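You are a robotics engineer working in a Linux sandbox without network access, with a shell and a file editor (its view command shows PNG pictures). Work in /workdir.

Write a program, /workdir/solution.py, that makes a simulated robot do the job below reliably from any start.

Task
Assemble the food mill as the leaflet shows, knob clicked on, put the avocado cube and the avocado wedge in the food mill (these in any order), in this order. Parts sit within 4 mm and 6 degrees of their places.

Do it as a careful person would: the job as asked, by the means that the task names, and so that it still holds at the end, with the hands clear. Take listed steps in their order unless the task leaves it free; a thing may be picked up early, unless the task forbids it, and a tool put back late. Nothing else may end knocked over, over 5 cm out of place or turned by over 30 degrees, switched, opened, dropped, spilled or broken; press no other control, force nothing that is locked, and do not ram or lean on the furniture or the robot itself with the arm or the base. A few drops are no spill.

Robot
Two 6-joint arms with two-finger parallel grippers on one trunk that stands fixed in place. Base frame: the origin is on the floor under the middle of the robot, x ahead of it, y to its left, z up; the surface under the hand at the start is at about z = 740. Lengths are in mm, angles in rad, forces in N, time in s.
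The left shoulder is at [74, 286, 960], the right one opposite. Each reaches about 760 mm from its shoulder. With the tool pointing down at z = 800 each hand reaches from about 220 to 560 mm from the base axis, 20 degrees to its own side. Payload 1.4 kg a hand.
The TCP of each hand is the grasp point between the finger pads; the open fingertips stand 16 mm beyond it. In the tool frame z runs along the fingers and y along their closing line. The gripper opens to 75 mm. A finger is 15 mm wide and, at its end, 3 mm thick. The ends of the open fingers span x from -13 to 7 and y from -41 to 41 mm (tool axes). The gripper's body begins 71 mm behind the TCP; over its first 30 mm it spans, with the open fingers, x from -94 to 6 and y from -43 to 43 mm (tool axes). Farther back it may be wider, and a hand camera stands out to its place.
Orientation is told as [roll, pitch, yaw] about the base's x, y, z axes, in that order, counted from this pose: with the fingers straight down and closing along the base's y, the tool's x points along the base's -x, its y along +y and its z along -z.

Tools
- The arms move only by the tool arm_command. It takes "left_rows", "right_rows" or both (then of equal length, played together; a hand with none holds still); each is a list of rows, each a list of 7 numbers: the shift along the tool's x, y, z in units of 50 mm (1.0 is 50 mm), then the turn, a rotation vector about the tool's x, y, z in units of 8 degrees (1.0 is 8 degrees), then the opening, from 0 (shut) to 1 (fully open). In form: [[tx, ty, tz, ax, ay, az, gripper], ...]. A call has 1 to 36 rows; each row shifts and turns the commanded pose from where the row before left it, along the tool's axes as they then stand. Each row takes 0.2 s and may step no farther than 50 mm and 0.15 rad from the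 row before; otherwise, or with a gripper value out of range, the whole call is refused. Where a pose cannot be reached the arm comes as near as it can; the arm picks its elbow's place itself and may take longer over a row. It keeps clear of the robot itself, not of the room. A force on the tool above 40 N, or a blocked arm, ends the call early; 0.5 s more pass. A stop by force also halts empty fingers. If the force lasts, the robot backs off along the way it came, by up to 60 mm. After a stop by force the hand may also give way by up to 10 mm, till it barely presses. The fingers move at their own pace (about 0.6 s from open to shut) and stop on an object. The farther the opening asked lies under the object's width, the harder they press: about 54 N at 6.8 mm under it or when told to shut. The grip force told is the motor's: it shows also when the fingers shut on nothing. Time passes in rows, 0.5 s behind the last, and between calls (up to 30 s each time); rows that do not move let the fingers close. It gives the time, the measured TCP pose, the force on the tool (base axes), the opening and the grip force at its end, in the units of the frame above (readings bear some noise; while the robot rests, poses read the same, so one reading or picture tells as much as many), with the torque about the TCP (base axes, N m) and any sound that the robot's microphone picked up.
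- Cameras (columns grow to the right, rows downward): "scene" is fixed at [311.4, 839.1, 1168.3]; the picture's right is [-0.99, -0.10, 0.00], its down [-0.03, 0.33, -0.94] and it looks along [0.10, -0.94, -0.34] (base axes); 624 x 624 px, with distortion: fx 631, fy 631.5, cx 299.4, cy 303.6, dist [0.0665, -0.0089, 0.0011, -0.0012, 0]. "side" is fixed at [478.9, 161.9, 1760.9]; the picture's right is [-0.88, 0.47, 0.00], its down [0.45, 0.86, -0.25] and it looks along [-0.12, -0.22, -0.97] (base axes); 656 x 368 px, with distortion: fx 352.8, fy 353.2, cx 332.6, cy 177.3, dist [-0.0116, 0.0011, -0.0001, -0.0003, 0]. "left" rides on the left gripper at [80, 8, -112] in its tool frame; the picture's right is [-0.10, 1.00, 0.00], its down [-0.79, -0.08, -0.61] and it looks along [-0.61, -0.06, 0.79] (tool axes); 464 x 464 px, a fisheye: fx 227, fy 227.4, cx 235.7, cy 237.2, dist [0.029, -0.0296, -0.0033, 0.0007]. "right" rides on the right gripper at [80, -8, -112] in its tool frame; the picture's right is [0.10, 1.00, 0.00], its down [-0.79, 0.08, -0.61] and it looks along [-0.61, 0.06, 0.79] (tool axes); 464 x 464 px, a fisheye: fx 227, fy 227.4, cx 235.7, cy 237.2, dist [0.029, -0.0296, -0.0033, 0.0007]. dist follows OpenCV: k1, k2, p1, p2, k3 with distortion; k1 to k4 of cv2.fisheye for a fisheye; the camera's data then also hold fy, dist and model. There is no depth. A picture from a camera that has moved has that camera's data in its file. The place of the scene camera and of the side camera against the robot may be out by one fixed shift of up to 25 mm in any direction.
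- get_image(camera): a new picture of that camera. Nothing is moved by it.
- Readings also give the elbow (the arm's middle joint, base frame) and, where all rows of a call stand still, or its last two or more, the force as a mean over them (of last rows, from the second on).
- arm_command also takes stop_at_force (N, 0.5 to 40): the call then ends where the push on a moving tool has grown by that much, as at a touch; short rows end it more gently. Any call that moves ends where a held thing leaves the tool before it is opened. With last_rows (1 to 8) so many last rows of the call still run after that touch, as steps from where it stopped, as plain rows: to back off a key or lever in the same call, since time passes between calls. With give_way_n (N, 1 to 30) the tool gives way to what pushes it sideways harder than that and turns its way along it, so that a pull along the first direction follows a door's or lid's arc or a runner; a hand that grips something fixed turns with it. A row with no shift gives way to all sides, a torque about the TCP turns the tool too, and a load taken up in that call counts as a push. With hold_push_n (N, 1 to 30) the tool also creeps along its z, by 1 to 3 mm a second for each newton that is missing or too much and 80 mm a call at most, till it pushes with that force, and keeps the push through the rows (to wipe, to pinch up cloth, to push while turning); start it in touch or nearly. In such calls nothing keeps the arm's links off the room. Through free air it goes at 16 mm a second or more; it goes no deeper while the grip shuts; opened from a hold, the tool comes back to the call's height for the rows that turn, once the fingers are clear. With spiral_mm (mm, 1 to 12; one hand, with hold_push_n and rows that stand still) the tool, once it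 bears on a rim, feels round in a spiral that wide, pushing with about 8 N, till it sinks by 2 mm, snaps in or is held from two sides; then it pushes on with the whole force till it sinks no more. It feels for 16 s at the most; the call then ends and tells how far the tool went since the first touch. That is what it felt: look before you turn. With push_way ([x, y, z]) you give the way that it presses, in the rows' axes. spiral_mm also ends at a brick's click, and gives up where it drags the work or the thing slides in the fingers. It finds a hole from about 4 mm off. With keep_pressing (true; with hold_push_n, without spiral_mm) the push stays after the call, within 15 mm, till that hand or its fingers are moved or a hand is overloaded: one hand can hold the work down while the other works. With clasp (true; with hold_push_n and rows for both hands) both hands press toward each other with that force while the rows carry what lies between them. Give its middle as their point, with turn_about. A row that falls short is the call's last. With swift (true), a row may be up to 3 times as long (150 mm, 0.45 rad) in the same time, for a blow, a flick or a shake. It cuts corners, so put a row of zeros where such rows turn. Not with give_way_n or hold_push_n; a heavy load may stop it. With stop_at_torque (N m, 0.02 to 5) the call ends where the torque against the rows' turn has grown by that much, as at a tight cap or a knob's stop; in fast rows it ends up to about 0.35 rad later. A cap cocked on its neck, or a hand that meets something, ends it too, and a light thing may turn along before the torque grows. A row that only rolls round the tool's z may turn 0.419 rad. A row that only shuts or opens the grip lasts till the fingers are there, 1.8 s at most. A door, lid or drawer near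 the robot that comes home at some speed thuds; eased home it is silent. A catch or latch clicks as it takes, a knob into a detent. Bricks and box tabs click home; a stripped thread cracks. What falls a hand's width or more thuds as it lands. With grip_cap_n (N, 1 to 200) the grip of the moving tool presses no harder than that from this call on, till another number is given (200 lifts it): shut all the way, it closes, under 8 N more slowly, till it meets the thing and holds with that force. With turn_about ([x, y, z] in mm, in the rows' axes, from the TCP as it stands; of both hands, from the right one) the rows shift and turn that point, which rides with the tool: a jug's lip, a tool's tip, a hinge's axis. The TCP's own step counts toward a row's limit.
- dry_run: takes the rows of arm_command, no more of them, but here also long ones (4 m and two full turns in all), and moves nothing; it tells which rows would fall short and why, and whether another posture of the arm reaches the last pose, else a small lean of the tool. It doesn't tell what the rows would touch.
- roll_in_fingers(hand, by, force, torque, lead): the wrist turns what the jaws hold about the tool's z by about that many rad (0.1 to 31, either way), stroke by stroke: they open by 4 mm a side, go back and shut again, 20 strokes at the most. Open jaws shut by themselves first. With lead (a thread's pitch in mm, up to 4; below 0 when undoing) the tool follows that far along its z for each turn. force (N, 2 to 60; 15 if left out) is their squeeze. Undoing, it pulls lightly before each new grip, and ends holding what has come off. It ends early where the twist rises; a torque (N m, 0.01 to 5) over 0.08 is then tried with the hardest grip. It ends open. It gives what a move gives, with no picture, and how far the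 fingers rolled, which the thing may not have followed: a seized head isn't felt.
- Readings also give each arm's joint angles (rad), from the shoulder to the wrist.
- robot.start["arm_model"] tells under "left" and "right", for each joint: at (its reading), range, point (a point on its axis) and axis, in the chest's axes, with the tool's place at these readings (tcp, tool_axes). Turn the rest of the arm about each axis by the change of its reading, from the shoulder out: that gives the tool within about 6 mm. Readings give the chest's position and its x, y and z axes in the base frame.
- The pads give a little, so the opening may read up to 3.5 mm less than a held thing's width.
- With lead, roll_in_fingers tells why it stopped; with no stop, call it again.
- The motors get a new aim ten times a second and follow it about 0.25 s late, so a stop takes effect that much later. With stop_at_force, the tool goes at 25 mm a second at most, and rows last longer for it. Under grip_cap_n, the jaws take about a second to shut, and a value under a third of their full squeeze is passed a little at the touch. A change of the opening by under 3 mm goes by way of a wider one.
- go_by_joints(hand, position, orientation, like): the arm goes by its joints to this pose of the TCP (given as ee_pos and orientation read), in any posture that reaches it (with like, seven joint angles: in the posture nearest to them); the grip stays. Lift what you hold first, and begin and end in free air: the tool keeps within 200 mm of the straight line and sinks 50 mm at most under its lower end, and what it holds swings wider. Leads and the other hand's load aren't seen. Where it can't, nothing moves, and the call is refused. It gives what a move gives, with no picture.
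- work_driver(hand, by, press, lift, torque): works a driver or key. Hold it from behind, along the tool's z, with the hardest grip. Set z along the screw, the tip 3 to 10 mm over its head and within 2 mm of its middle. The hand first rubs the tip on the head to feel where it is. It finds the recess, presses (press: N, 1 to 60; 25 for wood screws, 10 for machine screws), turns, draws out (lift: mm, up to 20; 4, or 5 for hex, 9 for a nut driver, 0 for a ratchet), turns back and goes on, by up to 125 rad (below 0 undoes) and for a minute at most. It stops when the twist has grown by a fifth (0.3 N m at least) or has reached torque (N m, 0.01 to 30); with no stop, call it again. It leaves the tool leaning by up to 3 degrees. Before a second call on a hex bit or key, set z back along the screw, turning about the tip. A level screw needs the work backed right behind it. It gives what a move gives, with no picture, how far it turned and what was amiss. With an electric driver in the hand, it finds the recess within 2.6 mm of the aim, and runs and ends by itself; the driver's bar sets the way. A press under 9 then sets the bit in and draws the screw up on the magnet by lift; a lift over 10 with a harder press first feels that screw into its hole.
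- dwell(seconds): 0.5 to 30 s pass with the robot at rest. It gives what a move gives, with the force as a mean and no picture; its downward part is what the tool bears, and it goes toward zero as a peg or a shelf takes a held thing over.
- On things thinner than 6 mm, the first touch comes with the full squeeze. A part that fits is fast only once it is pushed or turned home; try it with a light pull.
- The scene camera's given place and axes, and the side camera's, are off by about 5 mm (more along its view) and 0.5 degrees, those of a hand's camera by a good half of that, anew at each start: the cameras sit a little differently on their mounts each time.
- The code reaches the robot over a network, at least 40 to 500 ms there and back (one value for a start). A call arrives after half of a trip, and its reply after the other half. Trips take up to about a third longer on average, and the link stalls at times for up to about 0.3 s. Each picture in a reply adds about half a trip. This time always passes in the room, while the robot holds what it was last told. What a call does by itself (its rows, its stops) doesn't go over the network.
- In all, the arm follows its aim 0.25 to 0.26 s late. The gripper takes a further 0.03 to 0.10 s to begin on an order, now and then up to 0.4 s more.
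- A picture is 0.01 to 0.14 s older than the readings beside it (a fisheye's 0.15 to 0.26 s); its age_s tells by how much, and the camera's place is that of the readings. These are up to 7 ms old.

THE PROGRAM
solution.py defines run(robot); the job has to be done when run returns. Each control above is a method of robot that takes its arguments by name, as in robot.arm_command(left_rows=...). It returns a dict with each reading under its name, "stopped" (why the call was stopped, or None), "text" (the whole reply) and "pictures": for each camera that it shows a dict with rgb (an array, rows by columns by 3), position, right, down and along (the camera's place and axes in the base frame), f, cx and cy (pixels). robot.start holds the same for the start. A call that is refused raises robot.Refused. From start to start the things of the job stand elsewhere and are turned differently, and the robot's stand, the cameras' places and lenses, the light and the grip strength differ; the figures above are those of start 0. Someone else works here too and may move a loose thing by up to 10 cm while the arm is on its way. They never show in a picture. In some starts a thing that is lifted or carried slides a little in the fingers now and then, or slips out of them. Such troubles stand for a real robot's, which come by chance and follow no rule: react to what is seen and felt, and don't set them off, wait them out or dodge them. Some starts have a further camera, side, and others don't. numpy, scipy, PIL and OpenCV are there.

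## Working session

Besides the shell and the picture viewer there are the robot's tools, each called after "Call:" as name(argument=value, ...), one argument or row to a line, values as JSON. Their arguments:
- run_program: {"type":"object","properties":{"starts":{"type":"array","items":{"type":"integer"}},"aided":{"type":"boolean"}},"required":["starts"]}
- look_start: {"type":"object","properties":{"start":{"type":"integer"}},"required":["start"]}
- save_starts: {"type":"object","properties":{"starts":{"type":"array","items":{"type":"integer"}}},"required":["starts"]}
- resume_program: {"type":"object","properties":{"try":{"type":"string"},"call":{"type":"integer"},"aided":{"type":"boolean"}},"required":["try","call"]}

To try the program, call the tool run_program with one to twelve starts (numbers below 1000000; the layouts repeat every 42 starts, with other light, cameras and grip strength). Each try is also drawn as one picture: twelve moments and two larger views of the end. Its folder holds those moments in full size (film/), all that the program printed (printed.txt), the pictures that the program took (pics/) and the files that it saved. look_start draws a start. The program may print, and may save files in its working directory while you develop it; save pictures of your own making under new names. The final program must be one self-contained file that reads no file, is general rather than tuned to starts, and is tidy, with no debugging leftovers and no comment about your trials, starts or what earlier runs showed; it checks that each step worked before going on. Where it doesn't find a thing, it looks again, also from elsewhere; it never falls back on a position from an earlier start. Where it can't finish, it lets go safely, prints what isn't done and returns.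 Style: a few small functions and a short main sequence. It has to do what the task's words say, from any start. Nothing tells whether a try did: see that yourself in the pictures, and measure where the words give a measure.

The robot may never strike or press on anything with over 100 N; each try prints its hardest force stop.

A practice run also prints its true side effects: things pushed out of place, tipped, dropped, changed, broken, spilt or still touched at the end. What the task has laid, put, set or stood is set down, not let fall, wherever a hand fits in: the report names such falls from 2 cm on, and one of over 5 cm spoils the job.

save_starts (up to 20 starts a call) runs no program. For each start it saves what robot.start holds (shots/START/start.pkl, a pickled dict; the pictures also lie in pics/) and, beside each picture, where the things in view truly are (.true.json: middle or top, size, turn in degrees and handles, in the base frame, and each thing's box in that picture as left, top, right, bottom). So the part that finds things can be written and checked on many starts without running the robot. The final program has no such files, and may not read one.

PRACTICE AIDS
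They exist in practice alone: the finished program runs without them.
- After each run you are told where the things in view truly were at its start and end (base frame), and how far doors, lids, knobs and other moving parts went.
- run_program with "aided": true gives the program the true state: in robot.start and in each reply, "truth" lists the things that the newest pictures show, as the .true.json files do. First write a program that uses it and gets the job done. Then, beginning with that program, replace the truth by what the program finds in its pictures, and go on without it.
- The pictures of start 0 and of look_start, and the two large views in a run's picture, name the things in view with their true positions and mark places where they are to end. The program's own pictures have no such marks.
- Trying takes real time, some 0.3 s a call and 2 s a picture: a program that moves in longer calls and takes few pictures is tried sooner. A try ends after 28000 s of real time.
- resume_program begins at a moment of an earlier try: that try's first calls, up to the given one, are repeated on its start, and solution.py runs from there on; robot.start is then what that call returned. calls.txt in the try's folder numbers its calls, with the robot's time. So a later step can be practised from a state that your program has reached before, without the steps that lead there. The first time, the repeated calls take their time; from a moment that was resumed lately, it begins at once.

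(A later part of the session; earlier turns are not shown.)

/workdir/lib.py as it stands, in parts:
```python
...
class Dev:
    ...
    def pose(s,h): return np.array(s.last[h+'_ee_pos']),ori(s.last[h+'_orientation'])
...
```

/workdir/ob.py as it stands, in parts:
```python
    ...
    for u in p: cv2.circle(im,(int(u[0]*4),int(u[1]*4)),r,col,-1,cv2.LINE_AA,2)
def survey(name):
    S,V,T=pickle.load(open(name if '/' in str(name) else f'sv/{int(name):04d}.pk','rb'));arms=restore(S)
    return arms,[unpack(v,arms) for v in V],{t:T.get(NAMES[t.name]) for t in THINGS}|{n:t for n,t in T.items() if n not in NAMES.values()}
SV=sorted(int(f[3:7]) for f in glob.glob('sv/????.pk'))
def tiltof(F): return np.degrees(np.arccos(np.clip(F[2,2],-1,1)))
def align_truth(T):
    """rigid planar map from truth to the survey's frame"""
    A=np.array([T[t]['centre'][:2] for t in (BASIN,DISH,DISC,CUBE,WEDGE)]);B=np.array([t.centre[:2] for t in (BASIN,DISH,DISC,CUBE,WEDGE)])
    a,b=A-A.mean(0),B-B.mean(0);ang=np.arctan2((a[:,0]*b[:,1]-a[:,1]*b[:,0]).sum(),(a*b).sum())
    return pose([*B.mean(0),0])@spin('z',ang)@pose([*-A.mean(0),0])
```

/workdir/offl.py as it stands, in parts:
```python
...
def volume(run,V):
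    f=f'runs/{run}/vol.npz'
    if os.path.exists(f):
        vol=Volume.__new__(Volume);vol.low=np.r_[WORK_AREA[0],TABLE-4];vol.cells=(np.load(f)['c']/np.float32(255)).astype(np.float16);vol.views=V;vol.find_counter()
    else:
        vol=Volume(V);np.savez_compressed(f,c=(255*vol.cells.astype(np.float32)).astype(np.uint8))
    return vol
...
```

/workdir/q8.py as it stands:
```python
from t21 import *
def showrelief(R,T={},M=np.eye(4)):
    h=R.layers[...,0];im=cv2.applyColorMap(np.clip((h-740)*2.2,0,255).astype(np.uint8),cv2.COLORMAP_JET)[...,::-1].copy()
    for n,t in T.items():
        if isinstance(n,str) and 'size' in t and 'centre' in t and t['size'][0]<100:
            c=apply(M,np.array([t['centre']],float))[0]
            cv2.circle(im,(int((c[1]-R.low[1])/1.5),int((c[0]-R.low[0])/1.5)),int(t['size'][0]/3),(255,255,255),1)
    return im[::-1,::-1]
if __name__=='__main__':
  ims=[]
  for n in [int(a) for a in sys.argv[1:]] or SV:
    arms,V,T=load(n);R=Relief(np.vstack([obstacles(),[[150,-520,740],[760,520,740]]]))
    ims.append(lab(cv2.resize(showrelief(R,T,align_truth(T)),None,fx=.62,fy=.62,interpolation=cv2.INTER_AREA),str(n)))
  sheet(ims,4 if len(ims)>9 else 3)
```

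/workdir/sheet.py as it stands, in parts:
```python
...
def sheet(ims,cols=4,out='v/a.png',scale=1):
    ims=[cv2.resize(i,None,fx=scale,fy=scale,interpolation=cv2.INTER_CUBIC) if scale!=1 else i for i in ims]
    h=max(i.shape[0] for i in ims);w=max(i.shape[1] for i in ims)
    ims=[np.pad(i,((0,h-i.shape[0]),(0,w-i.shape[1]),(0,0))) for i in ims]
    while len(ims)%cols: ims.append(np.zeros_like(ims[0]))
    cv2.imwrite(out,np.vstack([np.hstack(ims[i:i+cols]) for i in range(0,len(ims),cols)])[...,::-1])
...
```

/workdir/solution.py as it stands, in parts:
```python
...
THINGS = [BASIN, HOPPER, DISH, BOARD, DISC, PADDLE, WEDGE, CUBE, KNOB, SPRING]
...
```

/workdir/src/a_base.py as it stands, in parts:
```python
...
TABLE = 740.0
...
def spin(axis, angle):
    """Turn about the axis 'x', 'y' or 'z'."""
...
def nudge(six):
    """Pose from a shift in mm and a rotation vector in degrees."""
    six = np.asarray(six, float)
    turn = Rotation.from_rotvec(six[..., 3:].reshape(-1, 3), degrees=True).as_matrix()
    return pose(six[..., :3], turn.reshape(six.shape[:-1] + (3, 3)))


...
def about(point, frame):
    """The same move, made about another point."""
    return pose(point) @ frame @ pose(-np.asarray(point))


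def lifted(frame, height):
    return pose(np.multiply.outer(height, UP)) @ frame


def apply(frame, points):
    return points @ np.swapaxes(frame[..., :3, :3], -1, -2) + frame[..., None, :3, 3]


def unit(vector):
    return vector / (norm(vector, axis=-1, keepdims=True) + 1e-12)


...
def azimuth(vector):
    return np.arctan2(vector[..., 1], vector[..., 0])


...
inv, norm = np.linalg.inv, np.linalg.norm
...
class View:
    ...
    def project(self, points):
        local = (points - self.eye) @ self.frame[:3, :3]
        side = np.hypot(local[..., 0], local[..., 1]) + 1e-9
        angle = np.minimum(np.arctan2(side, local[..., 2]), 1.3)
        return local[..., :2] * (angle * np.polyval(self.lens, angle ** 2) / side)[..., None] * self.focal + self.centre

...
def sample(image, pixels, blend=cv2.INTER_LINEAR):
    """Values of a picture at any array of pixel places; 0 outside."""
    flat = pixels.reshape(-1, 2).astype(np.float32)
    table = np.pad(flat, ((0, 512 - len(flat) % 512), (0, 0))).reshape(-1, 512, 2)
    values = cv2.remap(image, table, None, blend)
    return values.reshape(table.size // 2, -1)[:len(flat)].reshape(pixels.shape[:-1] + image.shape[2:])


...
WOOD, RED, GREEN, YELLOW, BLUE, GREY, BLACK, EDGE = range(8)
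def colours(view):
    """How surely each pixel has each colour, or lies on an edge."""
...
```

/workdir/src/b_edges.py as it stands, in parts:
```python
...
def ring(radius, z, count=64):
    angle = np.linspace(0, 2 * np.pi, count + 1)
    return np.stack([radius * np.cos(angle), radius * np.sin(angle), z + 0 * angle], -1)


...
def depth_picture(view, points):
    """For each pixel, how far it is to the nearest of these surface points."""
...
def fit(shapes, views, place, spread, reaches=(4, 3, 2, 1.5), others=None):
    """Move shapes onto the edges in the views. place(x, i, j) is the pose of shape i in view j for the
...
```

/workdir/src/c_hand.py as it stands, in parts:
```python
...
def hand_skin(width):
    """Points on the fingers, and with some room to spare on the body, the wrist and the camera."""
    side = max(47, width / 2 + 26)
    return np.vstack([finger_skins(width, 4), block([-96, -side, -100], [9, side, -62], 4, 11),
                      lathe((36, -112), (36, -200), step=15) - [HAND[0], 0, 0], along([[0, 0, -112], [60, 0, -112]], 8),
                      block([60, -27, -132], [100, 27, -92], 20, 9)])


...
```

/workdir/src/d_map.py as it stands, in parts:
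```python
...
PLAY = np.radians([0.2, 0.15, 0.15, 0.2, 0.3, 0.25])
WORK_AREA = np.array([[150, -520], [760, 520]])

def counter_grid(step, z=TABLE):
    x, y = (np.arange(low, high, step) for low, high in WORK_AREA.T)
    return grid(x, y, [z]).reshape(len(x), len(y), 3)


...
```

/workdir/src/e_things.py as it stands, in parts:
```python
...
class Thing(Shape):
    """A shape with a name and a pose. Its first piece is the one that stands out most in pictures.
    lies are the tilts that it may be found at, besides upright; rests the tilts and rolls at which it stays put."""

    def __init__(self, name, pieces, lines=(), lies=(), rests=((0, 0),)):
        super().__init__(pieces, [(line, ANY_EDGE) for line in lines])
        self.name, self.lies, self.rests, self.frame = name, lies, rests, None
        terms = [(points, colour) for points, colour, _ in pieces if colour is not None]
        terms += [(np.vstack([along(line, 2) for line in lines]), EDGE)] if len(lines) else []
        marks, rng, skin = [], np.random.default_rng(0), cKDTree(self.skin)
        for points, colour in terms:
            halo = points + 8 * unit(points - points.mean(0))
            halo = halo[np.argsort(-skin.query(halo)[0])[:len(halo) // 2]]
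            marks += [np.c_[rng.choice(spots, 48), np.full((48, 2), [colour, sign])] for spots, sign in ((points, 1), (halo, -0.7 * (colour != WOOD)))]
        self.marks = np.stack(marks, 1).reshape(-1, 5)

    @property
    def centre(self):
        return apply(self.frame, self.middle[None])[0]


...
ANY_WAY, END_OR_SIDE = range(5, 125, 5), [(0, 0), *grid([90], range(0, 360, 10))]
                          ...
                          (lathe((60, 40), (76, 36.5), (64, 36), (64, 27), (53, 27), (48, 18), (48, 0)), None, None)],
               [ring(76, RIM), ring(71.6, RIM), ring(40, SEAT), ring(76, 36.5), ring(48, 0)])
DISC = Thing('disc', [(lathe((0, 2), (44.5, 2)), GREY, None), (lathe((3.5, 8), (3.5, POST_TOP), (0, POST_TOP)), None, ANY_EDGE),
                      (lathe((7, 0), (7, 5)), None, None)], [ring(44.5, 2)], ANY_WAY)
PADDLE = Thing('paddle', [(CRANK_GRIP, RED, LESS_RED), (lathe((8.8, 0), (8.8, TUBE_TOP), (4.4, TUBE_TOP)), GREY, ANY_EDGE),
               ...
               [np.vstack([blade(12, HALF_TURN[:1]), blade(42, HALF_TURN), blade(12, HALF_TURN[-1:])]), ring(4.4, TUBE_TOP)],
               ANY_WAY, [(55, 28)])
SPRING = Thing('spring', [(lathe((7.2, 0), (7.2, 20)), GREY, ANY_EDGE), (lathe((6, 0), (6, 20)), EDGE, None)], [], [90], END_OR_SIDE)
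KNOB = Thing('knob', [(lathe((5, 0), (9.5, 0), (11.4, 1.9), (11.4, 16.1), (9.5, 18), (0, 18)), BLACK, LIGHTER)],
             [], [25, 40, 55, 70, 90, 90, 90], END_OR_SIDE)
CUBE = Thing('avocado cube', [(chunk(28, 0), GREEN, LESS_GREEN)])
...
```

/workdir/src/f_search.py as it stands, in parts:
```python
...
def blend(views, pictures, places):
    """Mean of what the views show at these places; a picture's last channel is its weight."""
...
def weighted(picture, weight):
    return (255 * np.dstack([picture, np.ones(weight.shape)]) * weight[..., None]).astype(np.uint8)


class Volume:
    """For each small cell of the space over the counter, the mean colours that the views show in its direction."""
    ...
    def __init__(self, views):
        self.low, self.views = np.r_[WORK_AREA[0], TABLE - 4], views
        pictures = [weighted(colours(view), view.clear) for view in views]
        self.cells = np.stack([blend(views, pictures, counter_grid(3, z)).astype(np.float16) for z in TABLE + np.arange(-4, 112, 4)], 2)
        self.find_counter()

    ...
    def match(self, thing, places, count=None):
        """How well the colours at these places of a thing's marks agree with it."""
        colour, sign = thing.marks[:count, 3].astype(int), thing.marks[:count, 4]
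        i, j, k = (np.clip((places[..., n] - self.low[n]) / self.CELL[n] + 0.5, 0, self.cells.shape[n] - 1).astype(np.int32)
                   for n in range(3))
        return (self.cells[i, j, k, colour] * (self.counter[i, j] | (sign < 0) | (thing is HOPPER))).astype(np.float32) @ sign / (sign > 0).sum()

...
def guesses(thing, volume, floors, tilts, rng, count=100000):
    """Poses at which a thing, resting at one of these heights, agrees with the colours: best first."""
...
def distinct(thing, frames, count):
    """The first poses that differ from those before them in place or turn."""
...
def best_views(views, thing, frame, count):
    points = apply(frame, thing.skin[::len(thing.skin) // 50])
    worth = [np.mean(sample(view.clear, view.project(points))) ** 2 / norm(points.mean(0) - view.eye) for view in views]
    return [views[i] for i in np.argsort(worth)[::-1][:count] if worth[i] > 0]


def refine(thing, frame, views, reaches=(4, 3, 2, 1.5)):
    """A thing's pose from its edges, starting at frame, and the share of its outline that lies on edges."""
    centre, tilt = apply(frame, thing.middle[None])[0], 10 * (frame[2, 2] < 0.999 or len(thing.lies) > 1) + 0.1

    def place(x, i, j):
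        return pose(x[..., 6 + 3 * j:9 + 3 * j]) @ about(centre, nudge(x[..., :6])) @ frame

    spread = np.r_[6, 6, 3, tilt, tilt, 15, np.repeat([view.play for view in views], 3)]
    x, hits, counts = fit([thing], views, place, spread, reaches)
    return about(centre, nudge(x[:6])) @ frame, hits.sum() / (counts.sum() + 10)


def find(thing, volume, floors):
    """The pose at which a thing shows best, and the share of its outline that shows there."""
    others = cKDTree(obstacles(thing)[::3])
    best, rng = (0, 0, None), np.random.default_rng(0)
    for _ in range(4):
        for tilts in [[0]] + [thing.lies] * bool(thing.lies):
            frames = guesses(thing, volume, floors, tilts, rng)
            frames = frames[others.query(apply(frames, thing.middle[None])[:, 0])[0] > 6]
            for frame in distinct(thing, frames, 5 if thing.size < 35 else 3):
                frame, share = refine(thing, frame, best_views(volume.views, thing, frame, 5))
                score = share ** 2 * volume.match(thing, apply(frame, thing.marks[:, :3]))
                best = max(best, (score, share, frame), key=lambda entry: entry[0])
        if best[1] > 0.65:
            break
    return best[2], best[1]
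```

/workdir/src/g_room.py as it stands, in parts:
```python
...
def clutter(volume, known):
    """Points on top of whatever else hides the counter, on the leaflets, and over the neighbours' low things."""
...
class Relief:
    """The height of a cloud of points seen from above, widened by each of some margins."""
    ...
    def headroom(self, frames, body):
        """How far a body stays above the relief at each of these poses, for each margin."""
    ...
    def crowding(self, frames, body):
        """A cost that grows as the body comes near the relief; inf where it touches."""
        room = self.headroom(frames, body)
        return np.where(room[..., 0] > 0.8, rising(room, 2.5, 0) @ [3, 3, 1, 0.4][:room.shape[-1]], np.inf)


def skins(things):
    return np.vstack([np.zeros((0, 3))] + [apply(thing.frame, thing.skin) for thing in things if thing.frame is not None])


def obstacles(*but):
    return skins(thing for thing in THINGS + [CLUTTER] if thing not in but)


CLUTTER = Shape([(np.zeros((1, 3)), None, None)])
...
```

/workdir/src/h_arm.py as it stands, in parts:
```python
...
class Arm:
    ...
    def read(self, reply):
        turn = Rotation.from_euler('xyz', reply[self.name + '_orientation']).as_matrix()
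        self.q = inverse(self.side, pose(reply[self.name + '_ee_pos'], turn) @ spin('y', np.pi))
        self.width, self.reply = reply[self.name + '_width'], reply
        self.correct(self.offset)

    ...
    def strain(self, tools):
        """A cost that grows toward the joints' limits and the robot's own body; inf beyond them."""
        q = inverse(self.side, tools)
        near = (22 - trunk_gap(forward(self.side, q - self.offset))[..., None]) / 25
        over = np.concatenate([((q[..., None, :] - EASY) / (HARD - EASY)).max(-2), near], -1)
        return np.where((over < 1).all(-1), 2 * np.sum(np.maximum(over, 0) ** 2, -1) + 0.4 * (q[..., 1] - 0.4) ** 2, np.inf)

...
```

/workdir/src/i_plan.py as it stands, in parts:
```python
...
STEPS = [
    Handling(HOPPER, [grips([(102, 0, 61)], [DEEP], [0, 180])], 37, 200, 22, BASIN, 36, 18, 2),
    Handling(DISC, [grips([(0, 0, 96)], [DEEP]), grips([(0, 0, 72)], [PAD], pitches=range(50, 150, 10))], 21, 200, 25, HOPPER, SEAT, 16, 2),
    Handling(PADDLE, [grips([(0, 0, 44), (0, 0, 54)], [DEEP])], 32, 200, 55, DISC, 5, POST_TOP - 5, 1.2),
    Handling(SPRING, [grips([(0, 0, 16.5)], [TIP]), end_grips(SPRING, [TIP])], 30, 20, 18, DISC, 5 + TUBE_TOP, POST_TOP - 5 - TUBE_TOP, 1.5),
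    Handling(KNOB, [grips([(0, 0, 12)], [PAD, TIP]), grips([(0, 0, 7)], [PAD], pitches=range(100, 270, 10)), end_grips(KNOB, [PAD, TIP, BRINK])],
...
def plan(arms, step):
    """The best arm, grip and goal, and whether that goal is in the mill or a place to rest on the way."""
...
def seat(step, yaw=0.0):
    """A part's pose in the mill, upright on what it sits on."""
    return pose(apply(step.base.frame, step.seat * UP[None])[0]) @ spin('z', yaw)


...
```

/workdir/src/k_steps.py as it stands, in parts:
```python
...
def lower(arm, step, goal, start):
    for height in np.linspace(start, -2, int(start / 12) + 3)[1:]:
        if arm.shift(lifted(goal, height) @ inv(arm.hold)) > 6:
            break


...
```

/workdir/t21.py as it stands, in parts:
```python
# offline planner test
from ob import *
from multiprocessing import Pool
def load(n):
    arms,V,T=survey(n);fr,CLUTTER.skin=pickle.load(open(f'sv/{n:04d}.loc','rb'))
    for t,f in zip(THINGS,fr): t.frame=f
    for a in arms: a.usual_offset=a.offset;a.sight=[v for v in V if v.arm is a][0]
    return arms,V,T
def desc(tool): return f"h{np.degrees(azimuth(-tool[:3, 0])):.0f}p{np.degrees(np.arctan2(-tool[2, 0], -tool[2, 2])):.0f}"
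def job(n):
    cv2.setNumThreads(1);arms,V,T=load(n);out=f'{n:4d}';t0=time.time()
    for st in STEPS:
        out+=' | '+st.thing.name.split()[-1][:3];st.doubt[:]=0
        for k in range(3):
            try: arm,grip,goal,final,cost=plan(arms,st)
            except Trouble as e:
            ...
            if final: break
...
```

```bash
cd /workdir; export OMP_NUM_THREADS=1 OPENBLAS_NUM_THREADS=1; python3 q8.py 3 6 58 65 67 73; python3 - <<'E'
from t21 import *
for n in (3,6,58,65,67,73):
    arms,V,T=load(n)
    print(n,*[f"{t.name.split()[-1][:3]}{t.centre[:2].round()}y{np.degrees(azimuth(t.frame[:3,0])):.0f}" for t in THINGS])
E
```

```text
3 bas[369.  46.]y136 hop[467. 320.]y76 dis[537.  14.]y73 boa[ 452. -181.]y-95 dis[ 584. -116.]y143 pad[ 466. -154.]y-5 wed[529. -13.]y-101 cub[546.  42.]y66 kno[ 284. -210.]y-39 spr[ 337. -260.]y-7
6 bas[374. 110.]y79 hop[419. 355.]y84 dis[222.  67.]y-78 boa[300. -97.]y-91 dis[471. -84.]y114 pad[311. -69.]y-0 wed[228.  38.]y108 cub[216.  95.]y-86 kno[208. -53.]y24 spr[ 370. -208.]y83
58 bas[419. 128.]y83 hop[325. 351.]y78 dis[ 228. -139.]y172 boa[ 372. -123.]y-88 dis[486. -77.]y103 pad[298. 157.]y85 wed[ 199. -134.]y-2 cub[ 256. -143.]y-13 kno[ 401. -134.]y-23 spr[ 394. -232.]y-149
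65 bas[392. -89.]y134 hop[463. 153.]y110 dis[ 376. -306.]y98 boa[ 493. -292.]y-92 dis[ 629. -240.]y-41 pad[587. -72.]y25 wed[ 380. -336.]y-77 cub[ 373. -278.]y91 kno[ 654. -149.]y-129 spr[ 685. -105.]y38
67 bas[440.  91.]y130 hop[445. 329.]y90 dis[ 215. -108.]y27 boa[ 355. -120.]y-90 dis[219.  58.]y-86 pad[ 320. -185.]y118 wed[241. -94.]y-147 cub[ 190. -121.]y20 kno[ 394. -240.]y-39 spr[301.  82.]y-152
73 bas[334.  32.]y10 hop[411. 211.]y7 dis[543.  28.]y-151 boa[ 470. -208.]y-98 dis[ 597. -139.]y-44 pad[ 335. -254.]y1 wed[518.  15.]y35 cub[569.  43.]y24 kno[456. -60.]y-133 spr[ 479. -205.]y10
```

View /workdir/v/a.png

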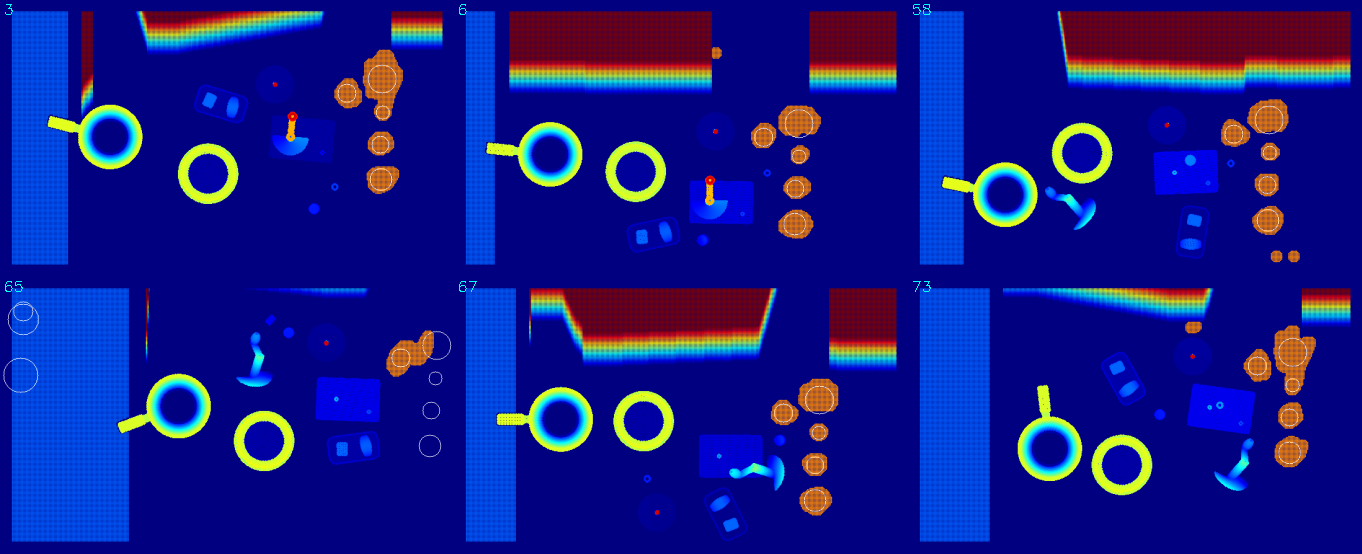

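```bash
cd /workdir; export OMP_NUM_THREADS=1 OPENBLAS_NUM_THREADS=1; cat > q12.py <<'E'
from t21 import *
arms,V,T=load(int(sys.argv[1]))
for st in STEPS:
    if st.thing.name.split()[-1] in sys.argv[2:]:
        F=st.thing.frame;tools=F@st.poses;hand=hand_skin(st.opening)
        own=Relief(apply(F,st.thing.skin),(2,4.5)).crowding(tools,hand);cr=Relief(obstacles(st.thing)).crowding(tools,hand)
        s0=np.array([a.strain(tools) for a in arms]);s1=np.array([a.strain(lifted(tools,60)) for a in arms])
        print(st.thing.name,F[:3,3],F[:3,2],'own',np.isfinite(own).sum(),'crowd',np.isfinite(cr).sum(),'strain',np.isfinite(s0).sum(1),np.isfinite(s1).sum(1))
        ok=np.isfinite(s0+s1).any(0)
        print(' own&strain',(ok&np.isfinite(own)).sum(),'crowd&strain',(ok&np.isfinite(cr)).sum())
        room=Relief(obstacles(st.thing)).headroom(tools,hand)[:,0];r2=Relief(apply(F,st.thing.skin),(2,4.5)).headroom(tools,hand)[:,0]
        c=np.where(ok,-np.minimum(room,r2)+5*np.abs(tools[:,2,1]),1e9)
        for i in np.argsort(c)[:6]: print('  ',desc(tools[i]),'lean',round(tools[i][2,1],2),'room',room[i],r2[i],s0[:,i],s1[:,i])
    if st.base: 
        st.doubt[:]=0
        try: st.thing.frame=plan(arms,st)[2]
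        except Trouble: pass
        st.thing.frame=seat(st,azimuth(st.thing.frame[:3,0]))
E
python3 q12.py 65 paddle spring; python3 q12.py 3 cube;  python3 q12.py 6 cube
```

```text
paddle [544.26 -62.84 744.94] [ 0.78 -0.24  0.59] own 153 crowd 963 strain [119 149] [124 150]
 own&strain 27 crowd&strain 28
   h-11p17 lean 0.24 room -5.577880859375 18.7432861328125 [ inf 0.81] [ inf 1.56]
   h-11p17 lean 0.24 room -11.90936279296875 12.884765625 [inf 0.5] [ inf 0.89]
   h-15p26 lean 0.1 room -21.6788330078125 20.0029296875 [ inf 0.29] [ inf 0.51]
   h-17p38 lean -0.31 room 10.2838134765625 -23.03839111328125 [0.78  inf] [1.06  inf]
   h-11p48 lean -0.31 room 16.0550537109375 -24.88323974609375 [0.22  inf] [0.16  inf]
   h-15p26 lean 0.1 room -26.5894775390625 14.1444091796875 [ inf 0.21] [inf 0.3]
spring [677.53 -98.18 747.18] [ 0.72 -0.69 -0.05] own 11 crowd 11 strain [ 0 50] [ 0 51]
 own&strain 0 crowd&strain 0
   h43p51 lean 0.05 room -1.59405517578125 -1.59405517578125 [ inf 0.65] [ inf 0.64]
   h-66p47 lean 0.36 room -6.73248291015625 -6.73248291015625 [ inf 1.11] [ inf 1.16]
   h-54p16 lean 0.52 room -6.9498291015625 -6.9498291015625 [ inf 1.86] [ inf 2.41]
   h-60p26 lean 0.52 room -7.755615234375 -7.755615234375 [ inf 0.66] [ inf 0.71]
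   h-66p36 lean 0.52 room -8.41082763671875 -8.41082763671875 [ inf 0.43] [ inf 0.38]
   h-74p46 lean 0.52 room -8.8953857421875 -8.8953857421875 [ inf 0.43] [ inf 0.36]
avocado cube [546.18  42.33 742.96] [0. 0. 1.] own 40 crowd 29 strain [5 8] [5 7]
 own&strain 8 crowd&strain 3
   h66p30 lean 0.0 room 5.6781005859375 9.7659912109375 [ inf 1.06] [ inf 1.82]
   h66p40 lean 0.0 room 5.13629150390625 9.2235107421875 [ inf 0.19] [ inf 0.15]
   h66p50 lean 0.0 room 4.88818359375 8.97686767578125 [ inf 0.15] [inf 0.1]
   h66p60 lean 0.0 room -10.67535400390625 -10.67535400390625 [ inf 0.18] [ inf 0.11]
   h-24p20 lean -0.0 room -27.42913818359375 10.5867919921875 [0.43  inf] [0.75  inf]
   h-24p30 lean -0.0 room -72.366455078125 9.764892578125 [0.13  inf] [0.09  inf]
avocado cube [215.86  94.75 742.93] [ 0. -0.  1.] own 40 crowd 31 strain [14 11] [17 13]
 own&strain 19 crowd&strain 14
   h-86p-0 lean -0.0 room 10.1234130859375 12.93231201171875 [1.27  inf] [0.22  inf]
   h94p0 lean 0.0 room 10.123046875 12.93231201171875 [ inf 1.49] [inf 0.2]
   h-86p-10 lean -0.0 room 9.34674072265625 12.15521240234375 [1.13  inf] [0.19  inf]
   h-86p10 lean -0.0 room 8.82647705078125 11.63433837890625 [1.44  inf] [0.35  inf]
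   h94p10 lean 0.0 room 8.82525634765625 11.63427734375 [ inf 1.35] [ inf 0.15]
   h-86p-20 lean -0.0 room 8.7755126953125 11.58404541015625 [1.02  inf] [0.38  inf]
```

```bash
cd /workdir; export OMP_NUM_THREADS=1 OPENBLAS_NUM_THREADS=1; cat > q13.py <<'E'
from t21 import *
ims=[]
for n in sys.argv[1:]:
    arms,V,T=load(int(n));vol=Volume(V);known=skins(THINGS)
    places, pictures = counter_grid(3), []
    for view in V:
        colour, free = colours(view), depth_picture(view, places[vol.counter]) < 1e4
        free &= cv2.erode(depth_picture(view, known), np.ones((11, 11))) == 1e4
        pictures.append(weighted(1 - colour[..., WOOD] * (1 - colour[..., YELLOW]), view.clear * free))
    solid = np.mean([blend(V, pictures, counter_grid(3, z))[..., 0] for z in TABLE + np.arange(0, 80, 10)], 0)
    top=blend(V,[weighted(v.rgb/255.,v.clear) for v in V],counter_grid(3,745))
    f=lambda a:cv2.resize((255*np.clip(np.atleast_3d(a)*np.ones(3),0,1)).astype(np.uint8)[::-1,::-1],None,fx=1.3,fy=1.3)
    ims+=[f(top),f(vol.counter*1.),f(solid)]
sheet(ims,3)
E
python3 q13.py 65 59
```

```text
(no output)
```

View /workdir/v/a.png

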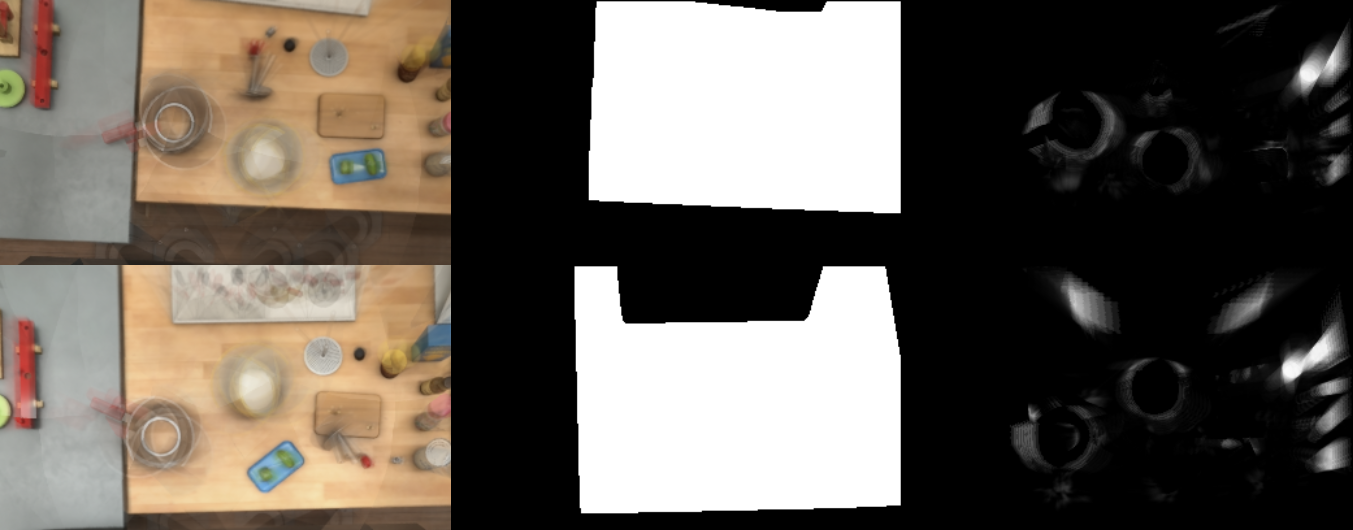

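```bash
cd /workdir; grep -E "\] o[0-9]|BRING|fingers" runs/015_start18/log.txt | cut -c1-190 | sed 's/  */ /g' | head -70; grep -E "\] o[0-9]|BRING|fingers|TEXT|push" runs/018_start18/log.txt | cut -c1-190 | sed 's/  */ /g' | head -20
```

```text
[35 83s] ==== BRING hopper
[37 116s] o1 hopper moved [ 0.7 0.1 -0.6] drift tilt0.2 z741.2 hop0.83(657) T[346. 348. 774.] y35 t0
[40 120s] o2 hopper moved [ 0.8 0.5 -1.2] drift [ 0.6 0.4 -1. ] tilt0.2 z740.0 hop0.83(656)/0.72(822) T[346. 348. 774.] y35 t0
[43 126s] fingers 21.9 59.2N
[51 142s] o3 hopper moved [-0.8 -0.8 -3.4] drift [-1.9 -1.9 -2.3] [1.2 3.8 2.1] tilt1.0 rel[-5.2 1.4 87.3] hop0.54(888)/0.60(631) bas0.00(0)/0.58(269) T[473. 109. 860.] y2 t1
[55 146s] o4 hopper moved [-0. 0.8 0.2] drift [-0.2 0.7 0.2] [0. 0. 0.1] tilt0.3 rel[ 0.7 0.6 68.8] hop0.53(887)/0.66(630) bas0.00(0)/0.44(227) T[478. 108. 842.] y3 t1
[59 150s] o5 hopper moved [-0.4 -0.8 0.2] drift [-0.4 -0.9 0.2] [-0. 0. -0.1] tilt0.0 rel[-0.3 -0.4 58.5] hop0.56(892)/0.60(575) bas0.00(0)/0.56(208) T[477. 108. 832.] y3 t0
[64 155s] o6 hopper moved [-0.7 0.6 0.9] drift [-0.5 0.3 0.6] [0.1 0.4 0.5] tilt0.4 rel[ 0.3 -1.3 38. ] hop0.61(887)/0.67(575) bas0.01(13)/0.55(134) T[478. 106. 811.] y3 t0
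[65 159s] fingers 36.5 0.1N
[69 162s] o7 hopper moved [ 0.3 1. -0. ] drift [ 2.6 1.8 -0.8] [0.1 0.3 0.6] tilt0.4 rel[ 0.2 -0.2 38.4] hop0.42(756)/0.66(605) bas0.00(0)/0.63(178) T[478. 106. 810.] y3 t0
[71 173s] ==== BRING disc
[73 179s] o8 disc moved [-1.9 0.8 4.4] drift tilt0.1 z744.6 dis0.85(289) T[523. -33. 793.] y-90 t0
[76 183s] o9 disc moved [-0.3 0.1 -0.4] drift [-0.3 -1.4 -0.4] tilt0.1 z744.2 dis0.85(291)/0.78(334) T[523. -33. 793.] y-90 t0
[79 189s] fingers 7.0 58.4N
[87 206s] o10 disc moved [-0.7 -0.6 -1. ] drift [-0.6 -0.5 0. ] [0.3 1.4 1.4] tilt1.4 rel[-8.6 2.5 57. ] dis0.63(340)/0.70(220) hop0.48(932)/0.68(541) T[432. 107. 885.] y-137 t1
[91 210s] o11 disc moved [-0.5 0.8 0.2] drift [-0.6 1. -0. ] [-0. 0.1 0. ] tilt0.1 rel[ 0.4 0.8 35.2] dis0.62(279)/0.73(143) hop0.52(959)/0.70(544) T[440. 105. 863.] y-137 t1
[95 213s] o12 disc moved [0.3 0.8 0.2] drift [0.3 0.8 0.4] [ 0. 0. -0.] tilt0.6 rel[ 1.8 0.3 24.9] dis0.61(242)/0.64(90) hop0.55(967)/0.75(541) T[441. 105. 853.] y-137 t1
[100 218s] o13 disc moved [-0.4 0.4 0. ] drift [-0.4 -0. 0.1] [-0. 0.1 0. ] tilt0.8 rel[ 2.1 -0.5 5.3] dis0.52(153)/0.44(63) hop0.60(1007)/0.74(542) T[441. 104. 834.] y-137 t1
[101 221s] fingers 20.8 0.1N
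[105 225s] o14 disc moved [-0.1 0.2 -0.3] drift [ 0.4 -0.3 -0.2] [-0.1 0.1 -0.2] tilt0.5 rel[ 0.9 -0.1 5. ] dis0.53(262)/0.60(94) hop0.49(1038)/0.77(541) T[441. 104. 833.] y-137 t0
[107 235s] ==== BRING paddle
[109 241s] o15 paddle moved [-2.6 0.3 4.2] drift tilt0.6 z754.3 pad0.74(280) T[405. -44. 800.] y-4 t2
[112 245s] o16 paddle moved [ 1.2 0.3 -0.1] drift [-0.3 -1.2 -0.2] tilt0.6 z754.1 pad0.73(279)/0.68(333) T[405. -44. 800.] y-4 t2
[115 252s] fingers 16.8 59.0N
[123 267s] o17 paddle moved [-1.1 -0.8 -0.6] drift [ 0.3 -0.4 -0.2] [1.5 1.2 2. ] tilt1.0 rel[ -1.6 -2.3 141.1] pad0.56(257)/0.47(183) dis0.67(199)/0.39(162) T[448. 103. 970.] y2 t2
[127 271s] o18 paddle moved [-0.4 0.6 -0.3] drift [-0.7 0.6 0.1] [-0. -0. 0.1] tilt0.4 rel[ -0.4 0.8 121.5] pad0.51(259)/0.50(175) dis0.66(191)/0.38(161) T[448. 106. 951.] y2 t2
[131 275s] o19 paddle moved [-0.2 0.4 0.1] drift [-0.3 0.3 0.1] [-0. -0. -0.] tilt0.1 rel[ -0.8 0.9 110. ] pad0.55(259)/0.59(166) dis0.68(187)/0.41(157) T[448. 106. 939.] y2 t3
[143 291s] o20 paddle moved [-2. 2.5 1.8] drift [-2.5 2.5 1.8] [ 0.1 -0.1 -0.1] tilt0.2 rel[-0.8 1.6 5.7] pad0.38(103)/0.61(91) dis0.35(64)/0.62(26) T[448. 107. 835.] y2 t2
[144 295s] fingers 31.9 0.1N
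[148 299s] o21 paddle moved [-0.1 0. -2.5] drift [ 1.9 -0.9 -1.1] [-0. -0. 0.1] tilt0.7 rel[-0.7 1.9 3.2] pad0.57(299)/0.52(163) dis0.19(141)/0.32(74) T[448. 106. 834.] y3 t1
[150 309s] ==== BRING spring
[152 319s] o22 spring moved [-0. -1.3 -0.2] drift tilt0.0 z740.2 spr0.74(51) T[ 251. -138. 750.] y-80 t0
[155 323s] o23 spring moved [-0.3 0.3 -0.2] drift [-0.4 -0.2 0.2] tilt0.0 z740.0 spr0.73(51)/0.57(65) T[ 251. -138. 750.] y-80 t0
[158 330s] fingers 14.3 17.1N
[166 347s] o24 spring moved [-0.2 -0.4 0.8] drift [-0.1 -0.7 -0.4] [-3. -1.7 3.6] tilt0.8 rel[ 0.4 -0.9 142.4] spr0.59(28)/0.25(23) pad0.60(244)/0.48(159) T[439. 107. 935.] y-70 t0
[170 352s] o25 spring moved [-0.3 0.4 1. ] drift [-0.3 0.5 1. ] [-0.1 0.1 -0. ] tilt0.6 rel[ 1.4 -1.2 124.3] spr0.65(28)/0.24(14) pad0.56(263)/0.52(158) T[440. 108. 916.] y-70 t1
[174 356s] o26 spring moved [-0.4 0.3 -0.3] drift [-0.3 0.3 -0.5] [0. 0. 0.] tilt0.2 rel[ 0.6 -0.7 110.3] spr0.18(26)/0.26(15) pad0.59(274)/0.49(159) T[439. 108. 902.] y-70 t1
[180 363s] o27 spring moved [-1.1 0.7 0.3] drift [-1. 0.4 0.6] [-0.1 0.1 -0. ] tilt0.1 rel[ 0.9 -1.2 75.1] spr0.70(21)/0.61(12) pad0.48(293)/0.49(130) T[440. 107. 867.] y-70 t1
[181 366s] fingers 28.3 0.0N
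[185 369s] o28 spring moved [-0.2 2.3 -1.7] drift [ 1. -0.5 -0.4] [-0.1 0.1 -0. ] tilt0.9 rel[ 0.5 1.1 73.4] spr0.30(57)/0.51(35) pad0.60(260)/0.43(151) T[440. 106. 865.] y-70 t1
[187 381s] ==== BRING knob
 pickle.dump(state(), open(f'state{D.n}.pk', 'wb')); note('==== BRING', step.thing.name); return _bring(arms, step, *a)
[188 379s] ==== BRING knob
[190 390s] o1 knob moved [ 0.5 -1.7 -1.7] drift tilt0.0 z743.0 kno0.98(69) T[ 394. -195. 749.] y38 t0
[193 394s] o2 knob moved [-0.7 2.1 -0.1] drift [-0.3 -0.5 0.5] tilt0.0 z742.7 kno0.86(68)/0.71(79) T[ 394. -195. 749.] y38 t0
[196 398s] o3 knob moved [-0. -0.5 -0.3] drift [-0.2 -0.2 0.1] [-0. 0.1 -0.1] tilt0.0 z742.4 kno0.86(68)/0.73(79)/0.75(81) T[ 394. -195. 749.] y38 t0
[197 401s] fingers 22.6 58.9N
[205 417s] o4 knob moved [-1.1 0.5 -0.2] drift [-0.4 -0.9 -0.2] [0.6 1. 0.5] tilt0.5 rel[ 0.1 -1.1 144.9] kno0.59(47)/0.56(42) spr0.13(53)/0.51(45) T[440. 105. 936.] y42 t0
[209 421s] o5 knob moved [-0.6 0.5 0.5] drift [-0.5 0.3 0.4] [-0. 0.1 0.1] tilt0.2 rel[ 0.8 0.2 120.8] kno0.59(47)/0.77(40) spr0.20(58)/0.43(46) T[441. 106. 912.] y41 t1
[213 425s] o6 knob moved [ 0.1 1.6 -0. ] drift [0.2 1.5 0. ] [-0. 0. -0.] tilt0.2 rel[ 1. 0.5 109.7] kno0.56(48)/0.78(39) spr0.17(60)/0.41(46) T[441. 106. 901.] y42 t1
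[218 432s] o7 knob moved [ 0.6 0.2 -0.1] drift [ 0.7 0.1 -0.2] [-0. 0.1 -0. ] tilt0.3 rel[ 2.7 -1.8 121.3] kno0.59(47)/0.79(40) spr0.27(58)/0.43(46) T[442. 104. 912.] y42 t1
[222 435s] o8 knob moved [-0.8 -0.8 0.2] drift [-0.7 -0.9 0.2] [ 0. -0.1 0. ] tilt0.2 rel[ 0.6 -1.6 110.1] kno0.59(47)/0.72(41) spr0.26(60)/0.46(46) T[440. 104. 901.] y42 t1
[225 441s] TEXT heard: snap
[227 441s] o9 knob moved [-1. 1. -0.3] drift [-1.1 1. -0.2] [-0.3 0.2 -0. ] tilt0.5 rel[ 1.1 -1. 93.6] kno0.62(49)/0.63(39) spr0.36(51)/0.44(35) T[441. 104. 885.] y42 t1
[228 443s] push 4 [455.2 99.8 895.3] [-2.1 0.6 7.6] T[441. 104. 885.] y42 t1 T[441. 104. 833.] y-137 t0 T[442. 105. 865.] y-70 t1
[229 445s] push 8 [455.5 100.4 894.7] [-0.2 0.9 12.6] T[441. 104. 885.] y42 t1 T[441. 104. 833.] y-137 t0 T[442. 105. 865.] y-70 t1
[230 446s] push 12 [455.4 101. 894.4] [-1.9 1.4 15.9] T[441. 104. 885.] y42 t1 T[441. 104. 833.] y-137 t0 T[442. 105. 865.] y-70 t1
[231 448s] push 16 [455. 101.1 893.7] [-2.9 2.3 19.1] T[441. 104. 885.] y42 t1 T[441. 104. 833.] y-137 t0 T[442. 105. 865.] y-70 t1
[232 449s] push 20 [453. 102.6 888.7] [-3. 2. 21.8] T[441. 104. 885.] y42 t1 T[441. 104. 833.] y-137 t0 T[442. 105. 865.] y-70 t1
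[233 451s] push 24 [451.6 103.4 886.7] [-2.3 2.2 25.4] T[441. 104. 885.] y42 t1 T[442. 104. 833.] y-137 t0 T[442. 105. 865.] y-70 t1
[234 452s] push 28 [451.5 104.2 886.3] [-3.3 2.4 28.8] T[442. 104. 885.] y42 t1 T[442. 104. 833.] y-137 t0 T[442. 104. 865.] y-70 t1
[235 454s] push 32 [451.3 104.9 886. ] [-4.3 2.4 32. ] T[442. 104. 885.] y42 t1 T[442. 104. 833.] y-137 t0 T[442. 104. 865.] y-70 t1
```

```bash
cd /workdir; cp -r src src_old3; python3 - <<'E'
import pickle
f=open('runs/018_start18/rec.pk','rb')
while True:
    try: n,name,k,r=pickle.load(f)
    except EOFError: break
    if 'snap' in r.get('text',''): print(n,[x for x in r if x!='truth'],r.get('heard'))
E
python3 - <<'E'
import re
def sub(path, a, b, count=1):
    s=open(path).read(); assert a in s,(path,a); open(path,'w').write(s.replace(a,b,count))
sub('/workdir/src/d_map.py','[[150, -520], [760, 520]]','[[150, -620], [760, 520]]')
p='/workdir/src/e_things.py'
sub(p,'''    lies are the tilts that it may be found at, besides upright; rests the tilts and rolls at which it stays put."""

    def __init__(self, name, pieces, lines=(), lies=(), rests=((0, 0),)):''','''    lies are the groups of tilts that it may be found at; rests the tilts and rolls at which it stays put."""

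    def __init__(self, name, pieces, lines=(), lies=([0],), rests=((0, 0),)):''')
sub(p,'''        self.name, self.lies, self.rests, self.frame = name, lies, rests, None
''','''        self.name, self.lies, self.rests, self.frame = name, lies, rests, None
        self.flip = about(self.middle, spin('x', np.pi))
''')
sub(p,"ring(76, 36.5), ring(48, 0)])","ring(76, 36.5), ring(48, 0)], [[0], range(5, 35, 5)])")
sub(p,"[ring(44.5, 2)], ANY_WAY)","[ring(44.5, 2)], [[0], ANY_WAY])")
sub(p,"ANY_WAY, [(55, 28)])","[[0, 3], ANY_WAY], [(55, 28)])")
sub(p,"[], [90], END_OR_SIDE)","[], [[0], [90]], END_OR_SIDE)")
sub(p,"[], [25, 40, 55, 70, 90, 90, 90], END_OR_SIDE)","[], [[0], [90], [30, 45, 60]], END_OR_SIDE)")
p='/workdir/src/f_search.py'
sub(p,"np.arange(-4, 112, 4)","np.arange(-4, 156, 4)")
s=open(p).read()
s=s[:s.index('def refine(')]+'''def level(frame):
    """Whether a thing stands straight on an end or lies flat on its side."""
    return abs(frame[2, 2]) * norm(frame[2, :2]) < 0.017


def refine(thing, frame, views, others):
    """A thing's pose from its edges, starting at frame, and the share of its outline that lies on edges."""
    centre, tilt = apply(frame, thing.middle[None])[0], 0.1 if level(frame) else 10

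    def place(x, i, j):
        return pose(x[..., 6 + 3 * j:9 + 3 * j]) @ about(centre, nudge(x[..., :6])) @ frame

    spread = np.r_[6, 6, 3, tilt, tilt, 15, np.repeat([view.play for view in views], 3)]
    x, hits, counts = fit([thing], views, place, spread, others=[others] * len(views))
    return about(centre, nudge(x[:6])) @ frame, hits.sum() / (counts.sum() + 10)


def find(thing, volume, floors, hints):
    """The pose at which a thing shows best, or None; hints are poses that are tried besides the guesses."""
    others, best, rng = cKDTree(obstacles(thing, CLUTTER, extra=True)), (0, 0, None), np.random.default_rng(0)
    for _ in range(4):
        for tilts in thing.lies:
            frames = guesses(thing, volume, TABLE + np.array(floors), tilts, rng)
            frames = frames[others.query(apply(frames, thing.middle[None])[:, 0])[0] > 6]
            for frame in [*hints, *distinct(thing, frames, 5 if thing.size < 35 else 3)]:
                near = others.data[others.query_ball_point(frame[:3, 3], 100)]
                frame, share = refine(thing, frame, best_views(volume.views, thing, frame, 5), near)
                score = share ** 2 * volume.match(thing, apply(frame, thing.marks[:, :3])) * (1 + 0.2 * level(frame))
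                best, hints = max(best, (score, share, frame), key=lambda entry: entry[0]), []
        if best[1] > 0.65:
            break
    find.share = best[1]
    return best[2] if best[1] > 0.35 else None


def hole_contrast(frame, views):
    """How clearly the views show a hole in the lower face of a knob at this pose; below 0 if they show none."""
    total = 0
    for view in views:
        middle, around = (np.log(sample(view.rgb, view.project(apply(frame, ring(r, 0, 12)))).mean() + 6) for r in (2, 7.5))
        way, seen = view.eye - frame[:3, 3], sample(view.clear, view.project(apply(frame, ring(7.5, 0, 12)))).all()
        total += seen * max(-unit(way) @ frame[:3, 2] - 0.3, 0) * (around - middle - 0.12) / (way @ way)
    return total


def orient_knob(views):
    """The knob's outline is alike from both ends: its hole tells which one is the lower."""
    KNOB.frame = max(KNOB.frame, KNOB.frame @ KNOB.flip, key=lambda frame: hole_contrast(frame, views))
'''
s=s.replace('obstacles(thing, CLUTTER, extra=True)','obstacles(thing)')
open(p,'w').write(s)
E
cat > t20.py <<'E'
# locate on saved surveys; caches frames
from ob import *
from multiprocessing import Pool
def job(n):
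    cv2.setNumThreads(1)
    arms,V,T=survey_(n);t0=time.time()
    for t in THINGS: t.frame=None
    CLUTTER.skin=np.zeros((1,3));vol=Volume(V);sh={}
    for t in THINGS: t.frame=find(t,vol,[0,4,12] if t.size<70 else [0],[]);sh[t]=find.share
    hc=[1e5*hole_contrast(f,V) for f in (KNOB.frame,KNOB.frame@KNOB.flip)];orient_knob(V)
    CLUTTER.skin=clutter(vol,skins(THINGS));M=align_truth(T)
    pickle.dump(([t.frame for t in THINGS],CLUTTER.skin),open(f'sv/{n:04d}.loc','wb'))
    return f'{n:4d} '+' '.join(f"{t.name.split()[-1][:3]}{sh[t]:.2f}/{norm(t.centre-apply(M,np.array([T[t]['centre']],float))[0]):.0f}"+(f"t{tiltof(t.frame):.0f}({T[t]['tilt']})" if T[t]['tilt']>5 or tiltof(t.frame)>5 else '') for t in THINGS)+f' hole {hc[0]:.1f} {hc[1]:.1f} {time.time()-t0:.0f}s'
if __name__=='__main__':
    with Pool(2) as p:
        for l in p.imap(job,[int(a) for a in sys.argv[1:]] or SV): print(l,flush=True)
E
sed -i 's/^def survey(name)/def survey_(name)/' ob.py; sed -i 's/=survey(n)/=survey_(n)/' t21.py
export OMP_NUM_THREADS=1 OPENBLAS_NUM_THREADS=1; (time python3 t20.py) > t20.out 2>&1 &
```

```text
225 ['stopped', 'text', 't', 'left_ee_pos', 'left_orientation', 'left_wrist_force', 'left_mean force', 'left_torque', 'left_width', 'left_finger_force', 'left_joint angles', 'left_elbow', 'right_ee_pos', 'right_orientation', 'right_wrist_force', 'right_mean force', 'right_torque', 'right_width', 'right_finger_force', 'right_joint angles', 'right_elbow', "left joints allow a turn about the tool's z of", 'chest position', 'chest axes', 'heard'] snap
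```

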